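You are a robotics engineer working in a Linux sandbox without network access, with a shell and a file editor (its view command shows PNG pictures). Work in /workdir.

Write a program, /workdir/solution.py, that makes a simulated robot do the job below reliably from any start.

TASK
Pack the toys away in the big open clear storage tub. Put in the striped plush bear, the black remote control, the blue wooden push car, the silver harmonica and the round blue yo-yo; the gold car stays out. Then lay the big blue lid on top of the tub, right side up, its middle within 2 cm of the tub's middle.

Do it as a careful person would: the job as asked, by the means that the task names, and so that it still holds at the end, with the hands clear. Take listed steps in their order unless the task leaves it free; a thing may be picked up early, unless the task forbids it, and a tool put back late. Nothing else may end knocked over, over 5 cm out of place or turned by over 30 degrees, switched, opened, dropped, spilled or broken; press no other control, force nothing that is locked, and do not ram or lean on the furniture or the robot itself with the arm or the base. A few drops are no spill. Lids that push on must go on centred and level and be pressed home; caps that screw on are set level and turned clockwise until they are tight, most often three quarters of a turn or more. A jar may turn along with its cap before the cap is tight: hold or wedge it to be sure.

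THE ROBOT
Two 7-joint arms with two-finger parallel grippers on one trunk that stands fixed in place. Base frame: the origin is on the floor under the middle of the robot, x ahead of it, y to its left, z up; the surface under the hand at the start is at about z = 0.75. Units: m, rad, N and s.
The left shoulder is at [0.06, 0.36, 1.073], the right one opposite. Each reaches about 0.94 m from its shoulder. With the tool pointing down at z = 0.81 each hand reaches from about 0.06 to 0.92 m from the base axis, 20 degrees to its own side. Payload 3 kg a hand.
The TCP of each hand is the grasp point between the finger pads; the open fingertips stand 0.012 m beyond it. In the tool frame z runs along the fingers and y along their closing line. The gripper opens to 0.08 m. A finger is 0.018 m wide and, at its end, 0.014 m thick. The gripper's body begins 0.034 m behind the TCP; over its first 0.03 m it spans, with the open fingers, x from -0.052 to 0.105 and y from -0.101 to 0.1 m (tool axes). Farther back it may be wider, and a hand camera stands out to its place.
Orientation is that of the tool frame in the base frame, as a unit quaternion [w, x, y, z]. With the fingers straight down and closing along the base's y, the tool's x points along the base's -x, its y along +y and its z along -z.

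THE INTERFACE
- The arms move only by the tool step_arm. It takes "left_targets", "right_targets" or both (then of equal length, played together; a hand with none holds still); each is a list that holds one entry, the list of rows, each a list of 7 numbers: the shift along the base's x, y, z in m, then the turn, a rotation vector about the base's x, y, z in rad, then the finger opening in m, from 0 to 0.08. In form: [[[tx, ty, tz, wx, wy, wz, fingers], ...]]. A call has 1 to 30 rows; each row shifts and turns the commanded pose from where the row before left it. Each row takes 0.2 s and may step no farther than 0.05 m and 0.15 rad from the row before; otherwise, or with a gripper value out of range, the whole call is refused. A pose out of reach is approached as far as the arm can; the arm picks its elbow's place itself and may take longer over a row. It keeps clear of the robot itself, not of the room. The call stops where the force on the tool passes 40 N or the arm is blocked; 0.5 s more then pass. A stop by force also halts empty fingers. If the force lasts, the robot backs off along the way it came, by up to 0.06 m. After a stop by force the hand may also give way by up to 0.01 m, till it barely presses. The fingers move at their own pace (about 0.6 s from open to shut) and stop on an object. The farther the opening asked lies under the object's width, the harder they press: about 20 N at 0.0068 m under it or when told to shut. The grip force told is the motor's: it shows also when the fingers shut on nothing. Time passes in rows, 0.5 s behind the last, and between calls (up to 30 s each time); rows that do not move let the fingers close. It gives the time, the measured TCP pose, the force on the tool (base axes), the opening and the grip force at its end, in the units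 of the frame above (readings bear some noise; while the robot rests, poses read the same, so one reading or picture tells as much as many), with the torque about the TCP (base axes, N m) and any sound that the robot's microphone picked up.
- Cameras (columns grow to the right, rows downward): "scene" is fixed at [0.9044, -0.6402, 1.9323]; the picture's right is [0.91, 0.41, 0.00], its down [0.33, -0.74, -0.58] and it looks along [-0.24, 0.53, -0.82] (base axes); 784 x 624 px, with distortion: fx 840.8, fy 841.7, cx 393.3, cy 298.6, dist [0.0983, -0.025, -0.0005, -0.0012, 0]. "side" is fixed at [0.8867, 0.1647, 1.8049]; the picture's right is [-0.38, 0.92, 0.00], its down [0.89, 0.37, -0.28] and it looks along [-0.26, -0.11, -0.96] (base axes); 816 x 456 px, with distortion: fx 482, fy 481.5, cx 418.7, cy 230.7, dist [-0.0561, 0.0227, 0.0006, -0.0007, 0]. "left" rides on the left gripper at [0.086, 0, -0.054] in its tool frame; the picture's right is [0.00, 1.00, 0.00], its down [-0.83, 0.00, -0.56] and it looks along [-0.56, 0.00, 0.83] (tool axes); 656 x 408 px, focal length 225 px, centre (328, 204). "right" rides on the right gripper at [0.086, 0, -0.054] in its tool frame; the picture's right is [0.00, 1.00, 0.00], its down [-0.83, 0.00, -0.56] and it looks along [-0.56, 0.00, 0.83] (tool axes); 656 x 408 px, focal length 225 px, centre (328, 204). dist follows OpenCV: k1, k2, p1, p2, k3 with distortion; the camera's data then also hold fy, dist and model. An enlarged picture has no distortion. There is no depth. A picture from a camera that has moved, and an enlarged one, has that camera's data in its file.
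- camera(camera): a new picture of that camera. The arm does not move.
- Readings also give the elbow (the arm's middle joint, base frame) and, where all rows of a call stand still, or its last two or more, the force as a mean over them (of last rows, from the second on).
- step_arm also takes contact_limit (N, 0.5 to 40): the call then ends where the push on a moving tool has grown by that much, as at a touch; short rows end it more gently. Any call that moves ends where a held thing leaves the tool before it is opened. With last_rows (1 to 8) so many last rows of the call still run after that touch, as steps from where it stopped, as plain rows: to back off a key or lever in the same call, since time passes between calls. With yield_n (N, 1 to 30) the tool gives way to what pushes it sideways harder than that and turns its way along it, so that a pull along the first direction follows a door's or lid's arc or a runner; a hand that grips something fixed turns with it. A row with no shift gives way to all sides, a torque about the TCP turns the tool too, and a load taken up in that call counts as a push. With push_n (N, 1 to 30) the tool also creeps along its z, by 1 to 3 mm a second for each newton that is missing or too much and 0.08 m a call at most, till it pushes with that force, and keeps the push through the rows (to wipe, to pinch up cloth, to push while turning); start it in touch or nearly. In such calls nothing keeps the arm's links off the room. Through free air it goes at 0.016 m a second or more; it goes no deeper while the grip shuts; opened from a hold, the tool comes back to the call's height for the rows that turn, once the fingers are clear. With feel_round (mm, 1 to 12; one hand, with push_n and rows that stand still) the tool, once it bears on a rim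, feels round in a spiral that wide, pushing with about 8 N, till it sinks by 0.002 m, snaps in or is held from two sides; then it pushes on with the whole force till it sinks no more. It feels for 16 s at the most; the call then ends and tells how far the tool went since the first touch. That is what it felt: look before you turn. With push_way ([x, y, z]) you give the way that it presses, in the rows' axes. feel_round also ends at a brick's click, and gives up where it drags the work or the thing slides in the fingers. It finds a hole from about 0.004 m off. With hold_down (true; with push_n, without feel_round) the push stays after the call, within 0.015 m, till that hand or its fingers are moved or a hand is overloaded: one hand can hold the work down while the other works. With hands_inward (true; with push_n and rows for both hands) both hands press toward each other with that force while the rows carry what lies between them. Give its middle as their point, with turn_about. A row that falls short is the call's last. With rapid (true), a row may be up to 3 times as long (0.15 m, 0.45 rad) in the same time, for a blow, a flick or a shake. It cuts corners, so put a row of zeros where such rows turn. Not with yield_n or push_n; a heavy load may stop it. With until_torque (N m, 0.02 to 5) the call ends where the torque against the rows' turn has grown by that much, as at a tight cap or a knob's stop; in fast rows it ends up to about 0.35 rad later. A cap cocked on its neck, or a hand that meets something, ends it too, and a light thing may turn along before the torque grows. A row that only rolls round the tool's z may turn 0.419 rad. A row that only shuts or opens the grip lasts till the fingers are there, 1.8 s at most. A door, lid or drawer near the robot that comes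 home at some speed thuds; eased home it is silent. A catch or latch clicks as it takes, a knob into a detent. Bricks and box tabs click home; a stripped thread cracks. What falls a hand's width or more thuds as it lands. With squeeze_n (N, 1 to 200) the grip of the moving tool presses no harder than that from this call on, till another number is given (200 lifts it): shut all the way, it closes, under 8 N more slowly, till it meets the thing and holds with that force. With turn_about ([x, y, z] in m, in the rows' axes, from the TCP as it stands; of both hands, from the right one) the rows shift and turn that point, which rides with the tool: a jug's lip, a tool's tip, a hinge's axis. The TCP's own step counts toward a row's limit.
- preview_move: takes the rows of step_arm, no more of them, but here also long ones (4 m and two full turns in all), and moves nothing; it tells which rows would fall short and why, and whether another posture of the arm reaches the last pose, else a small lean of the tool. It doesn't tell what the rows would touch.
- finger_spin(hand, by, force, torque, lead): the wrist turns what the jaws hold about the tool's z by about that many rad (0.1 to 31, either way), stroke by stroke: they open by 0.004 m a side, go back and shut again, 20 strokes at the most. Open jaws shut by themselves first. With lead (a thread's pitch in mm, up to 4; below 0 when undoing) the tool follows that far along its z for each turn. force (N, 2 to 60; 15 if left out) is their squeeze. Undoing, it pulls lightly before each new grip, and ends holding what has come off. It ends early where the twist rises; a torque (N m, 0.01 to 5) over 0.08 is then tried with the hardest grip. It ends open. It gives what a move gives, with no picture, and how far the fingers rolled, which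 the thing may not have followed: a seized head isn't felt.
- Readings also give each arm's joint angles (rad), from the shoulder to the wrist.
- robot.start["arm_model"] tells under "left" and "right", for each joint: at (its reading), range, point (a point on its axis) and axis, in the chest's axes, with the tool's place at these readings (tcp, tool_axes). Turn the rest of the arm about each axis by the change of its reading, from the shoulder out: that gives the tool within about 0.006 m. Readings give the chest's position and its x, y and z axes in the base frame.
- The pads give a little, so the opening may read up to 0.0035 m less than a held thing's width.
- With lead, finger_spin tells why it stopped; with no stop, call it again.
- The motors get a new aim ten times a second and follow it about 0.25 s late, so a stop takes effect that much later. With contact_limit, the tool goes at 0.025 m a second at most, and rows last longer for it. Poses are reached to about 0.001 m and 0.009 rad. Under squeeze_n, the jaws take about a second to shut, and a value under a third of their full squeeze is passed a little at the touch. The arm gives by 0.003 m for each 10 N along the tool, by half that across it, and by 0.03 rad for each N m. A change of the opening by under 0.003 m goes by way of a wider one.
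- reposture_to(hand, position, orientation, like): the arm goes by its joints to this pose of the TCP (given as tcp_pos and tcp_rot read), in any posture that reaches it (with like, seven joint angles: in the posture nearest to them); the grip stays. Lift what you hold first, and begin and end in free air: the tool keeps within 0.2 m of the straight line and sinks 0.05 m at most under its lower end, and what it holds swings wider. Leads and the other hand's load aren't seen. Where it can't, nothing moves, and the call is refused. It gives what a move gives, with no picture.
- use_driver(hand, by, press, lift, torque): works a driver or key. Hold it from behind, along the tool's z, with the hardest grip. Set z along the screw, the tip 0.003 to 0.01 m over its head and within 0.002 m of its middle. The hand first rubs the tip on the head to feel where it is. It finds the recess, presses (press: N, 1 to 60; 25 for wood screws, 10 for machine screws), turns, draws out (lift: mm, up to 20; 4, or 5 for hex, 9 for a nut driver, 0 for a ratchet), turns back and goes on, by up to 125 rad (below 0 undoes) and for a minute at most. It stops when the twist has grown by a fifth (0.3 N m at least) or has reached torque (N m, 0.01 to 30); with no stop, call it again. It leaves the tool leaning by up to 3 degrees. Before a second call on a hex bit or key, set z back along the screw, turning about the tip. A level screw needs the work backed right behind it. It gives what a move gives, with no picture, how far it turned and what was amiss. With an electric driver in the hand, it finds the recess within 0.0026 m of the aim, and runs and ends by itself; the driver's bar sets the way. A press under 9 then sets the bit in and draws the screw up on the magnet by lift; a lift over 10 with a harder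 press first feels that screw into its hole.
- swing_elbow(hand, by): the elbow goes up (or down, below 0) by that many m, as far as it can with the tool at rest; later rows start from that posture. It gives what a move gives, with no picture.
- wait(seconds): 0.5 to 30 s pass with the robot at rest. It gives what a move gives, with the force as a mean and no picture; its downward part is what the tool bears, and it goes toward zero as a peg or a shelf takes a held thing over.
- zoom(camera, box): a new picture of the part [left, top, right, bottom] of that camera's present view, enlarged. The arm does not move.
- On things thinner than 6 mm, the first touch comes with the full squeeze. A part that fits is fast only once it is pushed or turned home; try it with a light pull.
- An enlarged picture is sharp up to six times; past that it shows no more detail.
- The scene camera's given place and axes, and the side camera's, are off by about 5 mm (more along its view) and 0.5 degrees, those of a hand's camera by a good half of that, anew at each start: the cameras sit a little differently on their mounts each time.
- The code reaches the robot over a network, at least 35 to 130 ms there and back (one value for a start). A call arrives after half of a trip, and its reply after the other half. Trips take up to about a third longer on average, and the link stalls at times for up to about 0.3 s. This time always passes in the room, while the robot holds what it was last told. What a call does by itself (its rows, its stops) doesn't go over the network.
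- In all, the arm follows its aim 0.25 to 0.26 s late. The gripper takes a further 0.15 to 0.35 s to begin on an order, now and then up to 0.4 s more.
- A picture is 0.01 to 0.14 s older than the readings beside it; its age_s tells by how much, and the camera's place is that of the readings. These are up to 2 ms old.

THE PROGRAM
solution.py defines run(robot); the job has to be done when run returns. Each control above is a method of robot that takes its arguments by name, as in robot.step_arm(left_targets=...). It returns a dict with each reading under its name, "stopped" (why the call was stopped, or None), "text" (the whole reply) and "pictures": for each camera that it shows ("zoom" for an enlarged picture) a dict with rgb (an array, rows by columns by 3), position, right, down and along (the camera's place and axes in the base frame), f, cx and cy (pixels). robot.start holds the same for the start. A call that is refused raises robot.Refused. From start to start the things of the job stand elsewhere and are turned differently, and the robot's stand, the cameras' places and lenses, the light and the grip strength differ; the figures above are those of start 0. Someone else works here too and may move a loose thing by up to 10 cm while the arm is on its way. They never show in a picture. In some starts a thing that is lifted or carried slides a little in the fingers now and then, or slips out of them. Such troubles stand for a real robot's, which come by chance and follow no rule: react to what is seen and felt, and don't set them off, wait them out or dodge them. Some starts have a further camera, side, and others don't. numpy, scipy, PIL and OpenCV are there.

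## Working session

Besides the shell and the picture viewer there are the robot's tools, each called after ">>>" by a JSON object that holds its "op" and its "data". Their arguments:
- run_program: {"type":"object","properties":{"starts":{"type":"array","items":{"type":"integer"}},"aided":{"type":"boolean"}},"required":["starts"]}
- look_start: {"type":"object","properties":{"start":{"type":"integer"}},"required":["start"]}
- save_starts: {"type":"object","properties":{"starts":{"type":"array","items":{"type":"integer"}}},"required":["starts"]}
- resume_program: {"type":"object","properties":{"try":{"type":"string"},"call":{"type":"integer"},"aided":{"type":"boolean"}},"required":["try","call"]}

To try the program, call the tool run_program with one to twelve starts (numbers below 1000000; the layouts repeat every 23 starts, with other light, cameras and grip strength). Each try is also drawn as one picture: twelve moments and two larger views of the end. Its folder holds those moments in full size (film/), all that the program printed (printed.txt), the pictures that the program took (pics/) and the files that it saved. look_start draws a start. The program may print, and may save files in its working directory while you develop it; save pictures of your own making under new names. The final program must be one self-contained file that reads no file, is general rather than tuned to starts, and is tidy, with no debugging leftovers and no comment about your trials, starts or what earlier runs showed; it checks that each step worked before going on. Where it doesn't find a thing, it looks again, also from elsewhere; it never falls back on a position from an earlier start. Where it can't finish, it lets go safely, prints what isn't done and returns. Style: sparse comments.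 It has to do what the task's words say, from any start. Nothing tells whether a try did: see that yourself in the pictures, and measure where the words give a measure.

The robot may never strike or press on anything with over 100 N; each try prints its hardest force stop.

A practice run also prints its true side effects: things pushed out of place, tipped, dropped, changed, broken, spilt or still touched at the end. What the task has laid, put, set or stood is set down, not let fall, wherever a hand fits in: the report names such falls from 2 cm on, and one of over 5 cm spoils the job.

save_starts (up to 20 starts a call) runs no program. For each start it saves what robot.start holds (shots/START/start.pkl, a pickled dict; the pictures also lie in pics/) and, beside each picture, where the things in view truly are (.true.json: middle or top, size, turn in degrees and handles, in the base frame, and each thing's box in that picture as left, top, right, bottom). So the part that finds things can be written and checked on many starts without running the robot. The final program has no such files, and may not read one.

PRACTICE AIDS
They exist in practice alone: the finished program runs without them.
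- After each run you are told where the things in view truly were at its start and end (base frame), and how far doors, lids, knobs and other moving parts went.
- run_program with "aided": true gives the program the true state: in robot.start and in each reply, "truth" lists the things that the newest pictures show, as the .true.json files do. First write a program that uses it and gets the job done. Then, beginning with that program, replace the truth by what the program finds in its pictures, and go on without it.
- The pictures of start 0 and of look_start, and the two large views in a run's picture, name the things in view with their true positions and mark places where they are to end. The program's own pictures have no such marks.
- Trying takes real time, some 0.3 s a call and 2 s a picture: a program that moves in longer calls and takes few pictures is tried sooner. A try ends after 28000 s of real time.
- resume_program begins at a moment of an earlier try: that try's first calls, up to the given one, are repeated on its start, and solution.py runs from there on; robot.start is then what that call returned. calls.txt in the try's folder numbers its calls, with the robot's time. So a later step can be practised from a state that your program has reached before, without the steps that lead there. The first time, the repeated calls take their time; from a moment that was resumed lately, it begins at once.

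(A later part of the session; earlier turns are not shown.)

View /workdir/v/a.png

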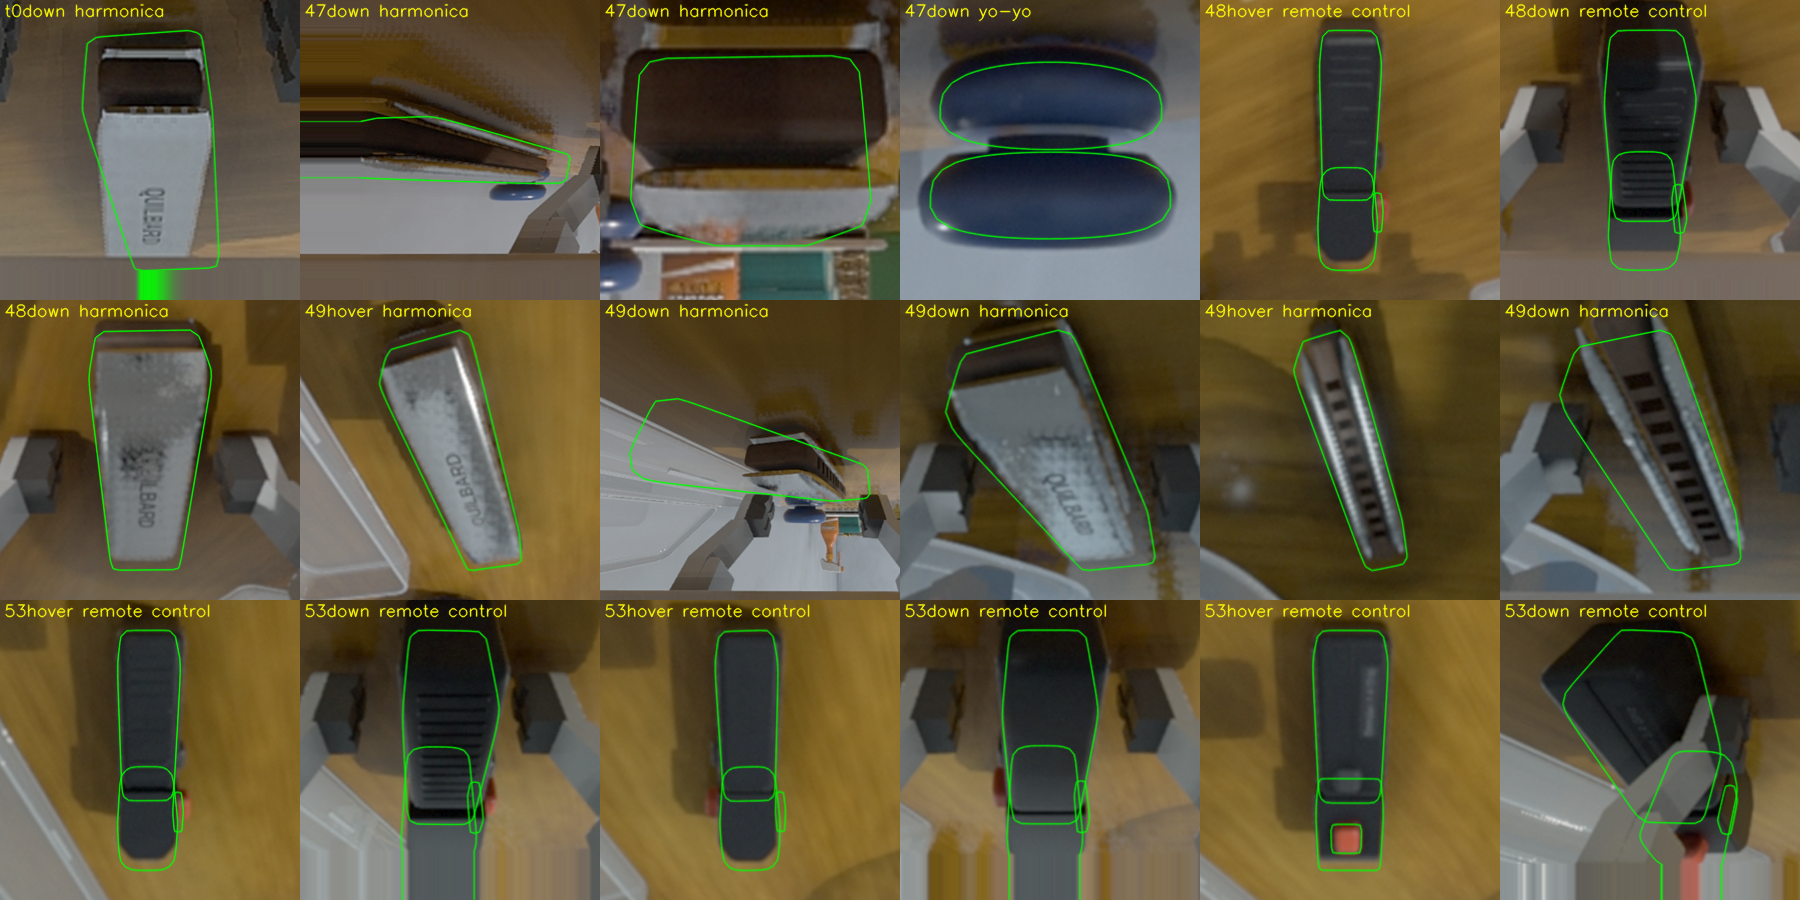

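```bash
cd /workdir && wc -l src/*.py dev/*.py && cat src/a_base.py src/b_models.py
```

```text
    96 src/a_base.py
   180 src/b_models.py
   278 src/c_plan.py
   379 src/d_see.py
    81 src/e_arm.py
   184 src/f_job.py
    47 dev/aid1.py
    55 dev/base.py
    18 dev/data.py
    36 dev/e1.py
    35 dev/e2.py
    44 dev/e3.py
    23 dev/e4.py
    26 dev/e5.py
     6 dev/e6.py
    27 dev/e7.py
     4 dev/ed.py
    20 dev/geo.py
    15 dev/gmm.py
    32 dev/labels.py
     4 dev/lib.py
    13 dev/mont.py
  1198 dev/sol.py
    14 dev/t_find.py
    17 dev/t_near.py
    14 dev/t_pack.py
     8 dev/tr.py
    11 dev/truthpose.py
  2865 total
"""Pack five toys into the clear tub and lay the blue lid on it."""
from dataclasses import dataclass, replace
from functools import cached_property, lru_cache
from itertools import combinations, product

import cv2
import numpy as np
from scipy.ndimage import gaussian_filter1d
from scipy.optimize import least_squares
from scipy.spatial.transform import Rotation

TABLE = 0.75
SIDES = {"left": 1, "right": -1}
SHOULDER = {side: np.array([0.06, 0.36 * s, 1.073]) for side, s in SIDES.items()}
WRIST_REACH = 0.7165
OPEN = 0.08
UP = np.array([0.0, 0.0, 1.0])
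DOWN = np.diag([-1.0, 1.0, -1.0, 1.0])
DEG = np.pi / 180


class GiveUp(Exception):
    """The present step cannot be done."""


# ---------------------------------------------------------------- poses (4 x 4)

def shift(x=0.0, y=0.0, z=0.0):
    pose = np.eye(4)
    pose[:3, 3] = x, y, z
    return pose


def turn(x=0.0, y=0.0, z=0.0):
    pose = np.eye(4)
    pose[:3, :3] = cv2.Rodrigues(np.array([x, y, z], float))[0]
    return pose


def on_table(x, y, yaw, height=0.0):
    return shift(x, y, TABLE + height) @ turn(z=yaw)


def at_height(pose, z):
    return shift(z=z - pose[2, 3]) @ pose


def apply(pose, points):
    return np.asarray(points) @ pose[:3, :3].T + pose[:3, 3]


def yaw_of(pose):
    return np.arctan2(pose[1, 0], pose[0, 0])


def wrap(angle, period=2 * np.pi):
    return (angle + period / 2) % period - period / 2


def rotvec(pose):
    return Rotation.from_matrix(pose[:3, :3]).as_rotvec()


def gap(a, b):
    return np.linalg.norm(a[:2, 3] - b[:2, 3])


def unit(vector):
    return vector / max(np.linalg.norm(vector), 1e-9)


def lean_and_yaw(side, tool):
    """Split a tool pose into its lean and a yaw that is unwrapped to suit the last joint."""
    axis = np.array([tool[1, 2], -tool[0, 2], 0.0])
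    lean = unit(axis) * np.arccos(np.clip(-tool[2, 2], -1, 1))
    out = tool[:2, 3] - SHOULDER[side][:2]
    middle = np.arctan2(out[1], out[0]) - SIDES[side] * np.pi / 4
    twist = wrap(yaw_of(turn(*-lean) @ tool @ DOWN) - middle)
    return lean, middle + twist, twist


def wrist_of(side, tool, rise=0.0):
    along = tool[:3, 2]
    flange = tool[:3, 3] - 0.207 * along
    back = SHOULDER[side] + rise * UP - flange
    return flange + 0.088 * unit(back - along * (back @ along))


def reachable(side, tool, spare=0.0):
    stretch = np.linalg.norm(wrist_of(side, tool) - SHOULDER[side])
    if not 0.23 < stretch < WRIST_REACH - spare:
        return False
    outward = tool[:2, 2] @ unit(tool[:2, 3] - SHOULDER[side][:2])
    if outward > 0.25 + stretch:
        return False
    return abs(lean_and_yaw(side, tool)[2]) < 2.6


# ---------------------------------------------------------------- shapes

def box_skin(centre, half, step):
    axes = [np.linspace(-1, 1, max(2, int(np.ceil(2 * h / step)) + 1)) for h in half]
    grid = np.stack(np.meshgrid(*axes), -1).reshape(-1, 3)
    return grid[np.abs(grid).max(1) == 1] * half + centre


def block(centre, half, powers=(10, 10), axis=2):
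    """Points on a superellipsoid, which ranges from a ball (powers 2, 2) over a drum to a box."""
    cube = box_skin(np.zeros(3), half, 0.003) / half
    a, b, c = np.abs(np.roll(cube, 2 - axis, 1)).T
    n, m = powers
    return cube / (((a ** n + b ** n) ** (m / n) + c ** m) ** (1 / m))[:, None] * half + centre


class Part:
    """A convex piece of one colour."""

    def __init__(self, colour, skin):
        self.colour, self.skin = colour, skin
        self.low, self.high = skin.min(0), skin.max(0)
        ways = box_skin(np.zeros(3), np.ones(3), 0.2)
        self.hull = skin[np.unique((skin @ ways.T).argmax(0))]


@dataclass(frozen=True)
class Grip:
    """Where the TCP goes on a thing, the width there and the closing line's turn. Only a firm grip carries."""
    x: float
    z: float
    width: float
    angle: float = 0.0
    y: float = 0.0
    firm: bool = True


def underside(points, cell):
    points = points[np.argsort(points[:, 2])]
    return points[np.unique(np.round(points[:, :2] / cell), axis=0, return_index=True)[1]]


class Shape:
    """A thing in one way of lying: x along it, the origin under its middle. The first part bears the others."""

    def __init__(self, pieces, grips=(), roll=0, round=False):
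        skins = [apply(turn(x=roll * DEG), skin) for _, skin in pieces]
        low, high = np.vstack(skins).min(0), np.vstack(skins).max(0)
        origin = (0, (low[1] + high[1]) / 2, low[2])
        self.parts = [Part(colour, skin - origin) for (colour, _), skin in zip(pieces, skins)]
        self.grips, self.round = grips, round
        self.skin = np.vstack([part.skin for part in self.parts])
        self.hull = np.vstack([part.hull for part in self.parts])
        self.height = high[2] - low[2]
        self.middle = np.array([0, 0, self.height / 2])
        self.sole = underside(self.skin, 0.005)


@dataclass(eq=False)
class Toy:
    """The first shape is the usual one. The berth is along and across the tub, with the bear's wall below 0."""
    name: str
    shapes: list
    berth: tuple
    soft: bool = False


def bear_shapes():
    body = block((0.002, 0, 0.0315), (0.052, 0.035, 0.0315), (2, 3), 0)
    pieces = []
    for colour, start, end in (("white", -0.0065, 0.005), ("fur", -1, -0.0065), ("wool", 0.005, 1)):
        band = body[(body[:, 0] > start - 0.003) & (body[:, 0] < end + 0.003)]
        pieces.append((colour, np.clip(band, (start, -1, -1), (end, 1, 1))))
    return [Shape(pieces, [Grip(0.0, 0.038, 0.066)] + [Grip(x, 0.038, 0.066, firm=False) for x in (-0.025, 0.025)])]


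def remote_shapes():
    """Its keys are on a flank of its head, so only the handle is gripped."""
    pieces = [("black", block((-0.037, 0, 0.0155), (0.023, 0.0145, 0.0155), (4, 20))),
              ("black", block((0.022, 0, 0.0155), (0.037, 0.012, 0.014))),
              ("orange", block((-0.031, -0.0155, 0.017), (0.008, 0.002, 0.007)))]
    return [Shape(pieces, [Grip(0.024, 0.022, width), Grip(0.046, 0.022, width, firm=False)], roll)
            for roll, width in ((0, 0.024), (180, 0.024), (90, 0.029), (-90, 0.029))]


def car_shapes():
    pieces = [("blue", block((0, 0, 0.024), (0.0625, 0.02, 0.015))),
              ("tan", block((-0.009, 0, 0.0505), (0.0285, 0.018, 0.0115), (8, 8)))]
    pieces += [("tan", block((x, y, 0.016), (0.016, 0.005, 0.016), (2, 10), 1))
               for x, y in product((-0.038, 0.038), (-0.026, 0.026))]
    upright = [Grip(-0.002, 0.054, 0.037), Grip(-0.009, 0.055, 0.057, np.pi / 2)]
    upright += [Grip(-0.009, 0.058, 0.057, np.pi / 2, y, False) for y in (-0.018, -0.009, 0.009, 0.018)]
    upright += [Grip(x, 0.058, 0.037, firm=False) for x in (-0.03, 0.013)]
    upright += [Grip(x, 0.032, 0.062, firm=False) for x in (-0.044, 0.044)]
    shapes = [Shape(pieces, upright)]
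    for s in (1, -1):
        ends = [Grip(x, 0.046, 0.039, y=s * 0.0115, firm=False) for x in (-0.05, 0.042)]
        shapes.append(Shape(pieces, [Grip(0.0, 0.042, 0.053, y=-s * 0.0045)] + ends, s * 90))
    ends = [Grip(x, 0.048, 0.062, firm=False) for x in (-0.04, 0.04)]
    return shapes + [Shape(pieces, [Grip(0.0, 0.044, 0.04)] + ends, 180)]


def harmonica_shapes():
    pieces = [("steel", block((0, 0, 0.0105), (0.051, 0.014, 0.0105), (20, 10)))]
    return [Shape(pieces, [Grip(0.0, z, width)] + [Grip(x, z + 0.001, width, firm=False) for x in (-0.034, 0.034)], roll)
            for roll, z, width in ((0, 0.018, 0.028), (90, 0.021, 0.022))]


def yoyo_shapes():
    pieces = [("blue", block((0, 0, z), (0.0275, 0.0275, 0.0085), (2, 3))) for z in (0.0085, 0.0275)]
    flat = [Grip(0.0, 0.029, 0.055), Grip(0.009, 0.029, 0.055, firm=False), Grip(0.016, 0.03, 0.055, firm=False)]
    on_edge = [Grip(0.0, 0.036, 0.036)] + [Grip(x, 0.036, 0.036, firm=False) for x in (-0.014, 0.014)]
    return [Shape(pieces, flat, round=True), Shape(pieces, on_edge, 90)]


BEAR = Toy("plush bear", bear_shapes(), (0.0, -0.062), soft=True)
REMOTE = Toy("remote control", remote_shapes(), (-0.034, 0.006))
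CAR = Toy("push car", car_shapes(), (-0.014, 0.057))
HARMONICA = Toy("harmonica", harmonica_shapes(), (-0.036, 0.006))
YOYO = Toy("yo-yo", yoyo_shapes(), (0.058, -0.006))
TOYS = (BEAR, REMOTE, CAR, HARMONICA, YOYO)

TUB_RIM, TUB_HEIGHT, TUB_FLOOR = 0.1205, 0.108, 0.004
TUB_WALL, TUB_TAPER = 0.0975, 0.182
HEADROOM = 0.096
LID_HALF, LID_BEAD, LID_HEIGHT, LID_SEAT = 0.1245, 0.1165, 0.014, 0.100


def squircle(half, z, count=96, power=3.08):
    angle = np.linspace(0, 2 * np.pi, count, endpoint=False)
    c, s = np.cos(angle), np.sin(angle)
    radius = half / (np.abs(c) ** power + np.abs(s) ** power) ** (1 / power)
    return np.column_stack([radius * c, radius * s, np.full(count, z)])


TUB = Shape([("milky", np.vstack([squircle(0.099, 0), squircle(0.123, TUB_HEIGHT)]))])
LID = Shape([("azure", np.vstack([squircle(LID_HALF, 0), squircle(LID_HALF, 0.01), squircle(0.121, LID_HEIGHT)]))])

# Sections of a finger: tool z, and how far its two faces lie outside the pad.
FINGER = ((0.012, 0, 0.014), (0.004, 0, 0.015), (-0.006, 0, 0.016), (-0.015, 0.01, 0.021), (-0.025, 0.01, 0.026))


@lru_cache(maxsize=None)
def hand_skin(opening):
    """Points on the fingers, the gripper's body, its camera and the wrist, in the tool frame."""
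    lens = shift(0.0925, 0, -0.066) @ turn(y=-34 * DEG)
    stalk = shift(0.055, 0, -0.086) @ turn(y=-20 * DEG)
    skins = [box_skin((0, 0, -0.073), (0.021, 0.1, 0.038), 0.008),
             box_skin((0, 0, -0.085), (0.031, 0.05, 0.025), 0.012),
             box_skin((-0.038, 0, -0.066), (0.014, 0.016, 0.02), 0.008),
             apply(lens, box_skin((0, 0, 0), (0.012, 0.012, 0.012), 0.008)),
             apply(stalk, box_skin((0, 0, 0), (0.03, 0.005, 0.005), 0.008)),
             box_skin((0, -0.06, -0.135), (0.025, 0.03, 0.02), 0.015)]
    skins += [squircle(0.046, z, 24, 2) for z in np.arange(-0.25, -0.11, 0.015)]
    for s in (-1, 1):
        for z, inner, outer in FINGER:
            centre = (0, s * (opening + inner + outer) / 2, z)
            skins.append(box_skin(centre, (0.0095, (outer - inner) / 2, 0), 0.005))
    return np.unique(np.vstack(skins), axis=0)


@dataclass
class Sighting:
    shape: Shape
    pose: np.ndarray
    score: float = 0.0

    @property
    def middle(self):
        return apply(self.pose, self.shape.middle)

    @property
    def bottom(self):
        return apply(self.pose, self.shape.hull)[:, 2].min()

    @property
    def top(self):
        return apply(self.pose, self.shape.hull)[:, 2].max()
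```

```bash
cd /workdir && cat src/c_plan.py
```

```text
# ---------------------------------------------------------------- planning

CELL = 0.002
CORNER = np.array([0.0, -1.0])
GRID = np.stack(np.meshgrid(np.arange(680), np.arange(1000), indexing="ij"), -1) * CELL + CORNER


def disc(radius):
    return cv2.getStructuringElement(cv2.MORPH_ELLIPSE, (2 * int(round(radius)) + 1,) * 2)


def squircle_norm(pose, points, power=3.08):
    local = (points - pose[:2, 3]) @ pose[:2, :2]
    return (np.abs(local) ** power).sum(-1) ** (1 / power)


class Relief:
    """Heights over the table on a fine grid; all that is under a height counts as solid."""

    def __init__(self, z=None):
        self.z = np.zeros(GRID.shape[:2], np.float32) if z is None else z.astype(np.float32)

    def __or__(self, other):
        return Relief(np.maximum(self.z, other.z))

    def index(self, points):
        cells = np.rint((points[..., :2] - CORNER) / CELL).astype(np.int32)
        return cells[..., 0] * self.z.shape[1] + cells[..., 1]

    def at(self, points):
        return self.z.take(self.index(points), mode="clip")

    def with_thing(self, thing):
        points = apply(thing.pose, thing.shape.skin)
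        z = np.zeros_like(self.z)
        np.maximum.at(z.reshape(-1), self.index(points) % z.size, points[:, 2] - TABLE)
        return self | Relief(cv2.morphologyEx(z, cv2.MORPH_CLOSE, disc(2)))

    def with_tub(self, tub):
        i, j = ((tub[:2, 3] - CORNER) / CELL).astype(int)
        window = np.s_[max(0, i - 80):i + 80, max(0, j - 80):j + 80]
        norm = squircle_norm(tub, GRID[window])
        z = np.zeros_like(self.z)
        z[window] = np.clip((norm - TUB_WALL) / TUB_TAPER, TUB_FLOOR, TUB_HEIGHT) * (norm < TUB_RIM + 0.003)
        return self | Relief(z)

    def grown(self, margin):
        return Relief(cv2.dilate(self.z, disc(margin / CELL)))

    def overlap(self, points):
        """How far the deepest of these points lies under the relief."""
        return (self.at(points) + TABLE - points[:, 2]).max()

    def landing(self, offsets, spots):
        """The height at which a cloud of points, lowered at each spot, first touches."""
        index = self.index(spots)[:, None] + self.index(offsets[:, :2] + CORNER)
        return (self.z.take(index, mode="clip") - offsets[:, 2].astype(np.float32)).max(1)


@dataclass
class Grasp:
    side: str
    tool: np.ndarray
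    held: np.ndarray
    grip: Grip
    opening: float
    cost: float


@dataclass
class Stow:
    tool: np.ndarray
    rest: np.ndarray
    fall: float
    cost: float


def forearm_skin(side, tool):
    """Points round the wrist joint and the forearm, which holds it from the inner side."""
    wrist = wrist_of(side, tool, 0.2)
    inward = SIDES[side] * unit(np.cross(wrist - tool[:3, 3], tool[:3, 2]))
    back = SHOULDER[side] + 0.2 * UP - wrist
    back = unit(back - inward * (back @ inward))
    frame = shift(*wrist)
    frame[:3, :3] = np.column_stack([back, np.cross(inward, back), inward])
    rings = [squircle(radius, z, 24, 2) for z, radius in zip(np.linspace(-0.055, 0.125, 10), [0.04] + [0.05] * 8 + [0.035])]
    rings += [squircle(0.047, d, 24, 2)[:, ::-1] + (0, 0, 0.08 - 0.35 * d) for d in np.arange(0.02, 0.24, 0.015)]
    return apply(frame, np.vstack(rings))


def grasps(toy, thing, others):
    """The reachable ways to grip a thing from above, the plainest and roomiest first."""
    own = Relief().with_thing(thing)
    tight, roomy = others.grown(0.003), others.grown(0.012)
    turns = np.arange(0, 360, 15) if toy.round else (0, 180)
    rolls = (0, 8, -8) if toy.round else (0, 8, -8, 16, -16, 24, -24)
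    skews = (0,) if toy.round or toy.soft else (0, 15, -15)
    pitches = (0, 8, -8, 16, -16, 24, -24, 31, -31, 38, -38, 46, -46)
    found = []
    for grip, half_turn, roll, skew, pitch in product(thing.shape.grips, turns, rolls, skews, pitches):
        lying = thing.pose @ turn(z=half_turn * DEG) if toy.round else thing.pose
        facing = turn(z=0 if toy.round else grip.angle + half_turn * DEG)
        square = shift(grip.x, grip.y, grip.z) @ facing
        pitched = turn(y=pitch * DEG) @ DOWN
        tool = lying @ square @ turn(z=skew * DEG) @ turn(x=roll * DEG) @ pitched
        sides = [side for side in SIDES if reachable(side, tool)]
        if not sides:
            continue
        # A hard thing squares itself to the pads as they shut.
        held = np.linalg.inv(tool) @ lying if toy.soft else np.linalg.inv(square @ pitched)
        cost = abs(pitch) / 16 + abs(roll) / (16 if toy.soft else 5) + abs(skew) / 5
        cost += 0 if grip.firm else 2 + 60 * abs(grip.x if toy.round else grip.y)
        options = []
        for slack, slack_cost in ((0.024, 0.0), (0.012, 0.7)):
            opening = min(OPEN, grip.width + slack)
            hand = apply(tool, hand_skin(opening))
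            if own.overlap(hand) > (0.012 if toy.soft else -0.001) or hand[:, 2].min() < TABLE + 0.002:
                continue
            squeeze = 600 * max(0, tight.overlap(hand) + 0.002) + min(1, 100 * max(0, roomy.overlap(hand) + 0.003))
            options.append((cost + slack_cost + squeeze, opening))
        for side in sides if options else ():
            total, opening = min(options)
            total += 600 * max(0, roomy.overlap(forearm_skin(side, tool)))
            total += 0.6 * (not reachable(side, tool, 0.006))
            found.append(Grasp(side, tool, held, grip, opening, total))
    return sorted(found, key=lambda grasp: grasp.cost)


def release_opening(toy, grip):
    return min(OPEN, grip.width + (0.008 if toy.soft else 0.007))


def berth_frames(tub, packed):
    """The turns and mirrorings of the packing pattern that best agree with what is in the tub."""
    frames = [tub @ turn(z=k * np.pi / 2) @ np.diag([mirror, 1.0, 1.0, 1.0])
              for k, mirror in product(range(4), (1, -1))]
    misfit = np.array([sum(gap(frame @ shift(*toy.berth), thing.pose) for toy, thing in packed.items())
                       for frame in frames])
    return [frame for frame, off in zip(frames, misfit) if off < misfit.min() + 0.02]


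class Packer:
    """Finds where a held toy can be set down in the tub: low, steady, and with room for the hand."""

    def __init__(self, tub, packed):
        self.tub = tub
        self.frames = berth_frames(tub, packed)
        walls, hard, soft = Relief().with_tub(tub), Relief(), Relief()
        for toy, thing in packed.items():
            if toy.soft:
                soft = soft.with_thing(thing)
            else:
                hard = hard.with_thing(thing)
        self.ground = walls | hard | soft
        self.padded = walls.grown(0.004) | hard.grown(0.002) | soft
        steps = np.arange(-0.072, 0.073, 0.004)
        spots = np.stack(np.meshgrid(steps, steps), -1).reshape(-1, 2) + np.rint(tub[:2, 3] / CELL) * CELL
        self.spots = spots[squircle_norm(tub, spots) < 0.072]

    def best(self, toy, shape, grasp):
        stow = self.search(toy, shape, grasp, 0.022, 30 if toy.round else 90)
        if stow is None or stow.cost > 0.04:
            other = self.search(toy, shape, grasp, 1.0, 22.5)
            if other is not None and (stow is None or other.cost < stow.cost):
                stow = other
        return stow

    def search(self, toy, shape, grasp, stray, yaw_step):
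        hand = hand_skin(release_opening(toy, grasp.grip))
        to_tool = shift(*-shape.middle) @ np.linalg.inv(grasp.held)
        rolls = (0, 15, -15, 24, -24, 30, -30, 36, -36) if toy.soft else (0, 7, -7, 14, -14)
        pitches = (0, 10, -10, 20, -20, 30, -30) if toy.round else (0, 8, -8)
        quarters = [(shape.sole[:, 0] * a > 0.004) & (shape.sole[:, 1] * b > 0.003)
                    for a, b in product((1, -1), repeat=2)]
        bed = self.ground if toy.soft else self.padded
        pull = 1.5 if toy.soft else 0.5
        best = None
        for yaw in yaw_of(self.tub) + np.arange(0, 360, yaw_step) * DEG:
            off = np.min([np.linalg.norm(self.spots - (frame @ shift(*toy.berth))[:2, 3], axis=1)
                          + (0 if toy.round else 0.04 * abs(wrap(yaw - yaw_of(frame), np.pi)))
                          for frame in self.frames], 0)
            spots, off = self.spots[off < stray], off[off < stray]
            if not len(spots):
                continue
            sole = apply(turn(z=yaw), shape.sole)
            props = np.array([self.ground.landing(sole[quarter], spots) for quarter in quarters])
            rest, wobble = props.mean(0), np.ptp(props, axis=0)
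            top = props.max(0) + shape.height + 0.3 * wobble
            base = 0.3 * rest + 0.5 * wobble + pull * off + 10 * np.maximum(0, top - HEADROOM)
            for roll, pitch in product(rolls, pitches):
                tilt_cost = (abs(roll) * (0.2 if toy.soft else 1) + abs(pitch)) * 0.0003
                keep = np.flatnonzero(base + tilt_cost < (best.cost if best else 1.0))
                if not len(keep):
                    continue
                attitude = turn(z=yaw) @ turn(y=pitch * DEG) @ turn(x=roll * DEG)
                cloud = apply(attitude @ to_tool, hand)
                cloud = cloud[cloud[:, 2] < TUB_HEIGHT - shape.middle[2]]
                height = np.maximum(self.padded.landing(cloud, spots[keep]) + 0.001,
                                    bed.landing(apply(attitude, shape.sole - shape.middle), spots[keep]))
                fall = np.maximum(0, height - shape.middle[2] - rest[keep])
                cost = base[keep] + tilt_cost + fall + 2 * np.maximum(0, fall - 0.015)
                for i in np.argsort(cost)[:6]:
                    if best and cost[i] >= best.cost:
                        break
                    tool = shift(*spots[keep[i]], TABLE + height[i]) @ attitude @ to_tool
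                    if reachable(grasp.side, tool, 0.006) and reachable(grasp.side, shift(z=0.17) @ tool, 0.003):
                        best = Stow(tool, on_table(*spots[keep[i]], yaw, rest[keep[i]]), fall[i], cost[i])
                        break
        return best


def plan_stow(toy, thing, options, packer):
    """The grasp that gives the best pick and set-down together, with that set-down."""
    best, stows = None, {}
    for grasp in options:
        if (best and grasp.cost > best[0] - 0.3) or len(stows) >= 24:
            break
        key = (grasp.side, np.round(grasp.held, 3).tobytes())
        if not grasp.grip.firm or key in stows:
            continue
        stow = stows[key] = packer.best(toy, thing.shape, grasp)
        if stow and (best is None or grasp.cost + 100 * stow.cost < best[0]):
            best = (grasp.cost + 100 * stow.cost, grasp, stow)
    return best and best[1:]


def plan_draw(thing, options, others, tub):
    """A grasp, a free place that is easier to pick from, and the lift needed on the way there."""
    sole = apply(thing.pose, thing.shape.sole) - thing.pose[:3, 3]
    spots = GRID[::5, ::5].reshape(-1, 2)
    way = np.linalg.norm(spots - thing.pose[:2, 3], axis=1)
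    spots, way = spots[way < 0.3], way[way < 0.3]
    near = others.grown(0.012)
    cost = 4 * way + 1000 * near.landing(sole, spots) + 30 * others.grown(0.034).landing(sole, spots)
    cost += 30 * np.maximum(0, 0.245 - squircle_norm(tub, spots)) + 100 * (spots[:, 0] < 0.42)
    stretch = {side: np.linalg.norm(spots - SHOULDER[side][:2], axis=1) for side in SIDES}
    packers = [side for side in SIDES if np.linalg.norm(tub[:2, 3] - SHOULDER[side][:2]) < 0.78] or SIDES
    cost += 40 * np.maximum(0, np.min([stretch[side] for side in packers], 0) - 0.775)
    best = None
    for grasp in options[:12]:
        hand = apply(grasp.tool, hand_skin(grasp.opening))
        body = np.vstack([hand, forearm_skin(grasp.side, grasp.tool)[::3], sole + thing.pose[:3, 3]])
        for i in np.argsort(cost)[:40]:
            if cost[i] > 8 or (best and grasp.cost + cost[i] > best[0]):
                break
            move = np.append(spots[i] - thing.pose[:2, 3], TABLE - thing.pose[2, 3])
            tool = shift(*move) @ grasp.tool
            if not reachable(grasp.side, tool):
                continue
            clash = max(0, near.overlap(hand + move), near.overlap(forearm_skin(grasp.side, tool)))
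            hurdle = max(near.overlap(body + k * move * (1, 1, 0)) for k in np.linspace(0.1, 1, 10))
            lift = 0.004 if hurdle < 0.001 else hurdle + 0.015
            total = grasp.cost + cost[i] + 600 * clash + (10 if grasp.grip.firm else 60) * lift
            if best is None or total < best[0]:
                best = (total, grasp, move, lift)
    return best and best[1:]


def plan_lid(lid, tub, others):
    """The hand, its pose on the lid's bead, and the number of quarter turns of the lid on the tub."""
    near = others.grown(0.012)
    plans = []
    for side, edge, half_turn, quarter in product(SIDES, range(4), (0, np.pi), range(4)):
        pinch = turn(z=edge * np.pi / 2) @ shift(0, LID_BEAD, 0.0165) @ turn(z=half_turn) @ DOWN
        goal = tub @ shift(z=LID_SEAT) @ turn(z=quarter * np.pi / 2)
        tools = [lid @ pinch, goal @ pinch]
        if not all(reachable(side, shift(z=dz) @ tool, 0.01) for tool in tools for dz in (0, 0.1)):
            continue
        outer = [SIDES[side] * (tool[1, 3] - thing[1, 3]) / LID_BEAD for tool, thing in zip(tools, (lid, goal))]
        cost = abs(wrap(yaw_of(goal) - yaw_of(lid))) - 0.5 * outer[1] - 0.2 * outer[0]
        cost += 0.2 * sum(abs(lean_and_yaw(side, tool)[2]) for tool in tools)
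        cost += 600 * max(0, near.overlap(apply(tools[0], hand_skin(0.04))))
        plans.append((cost, side, pinch, quarter))
    if not plans:
        raise GiveUp("no hand reaches both the lid and the tub")
    return min(plans, key=lambda plan: plan[0])[1:]
```

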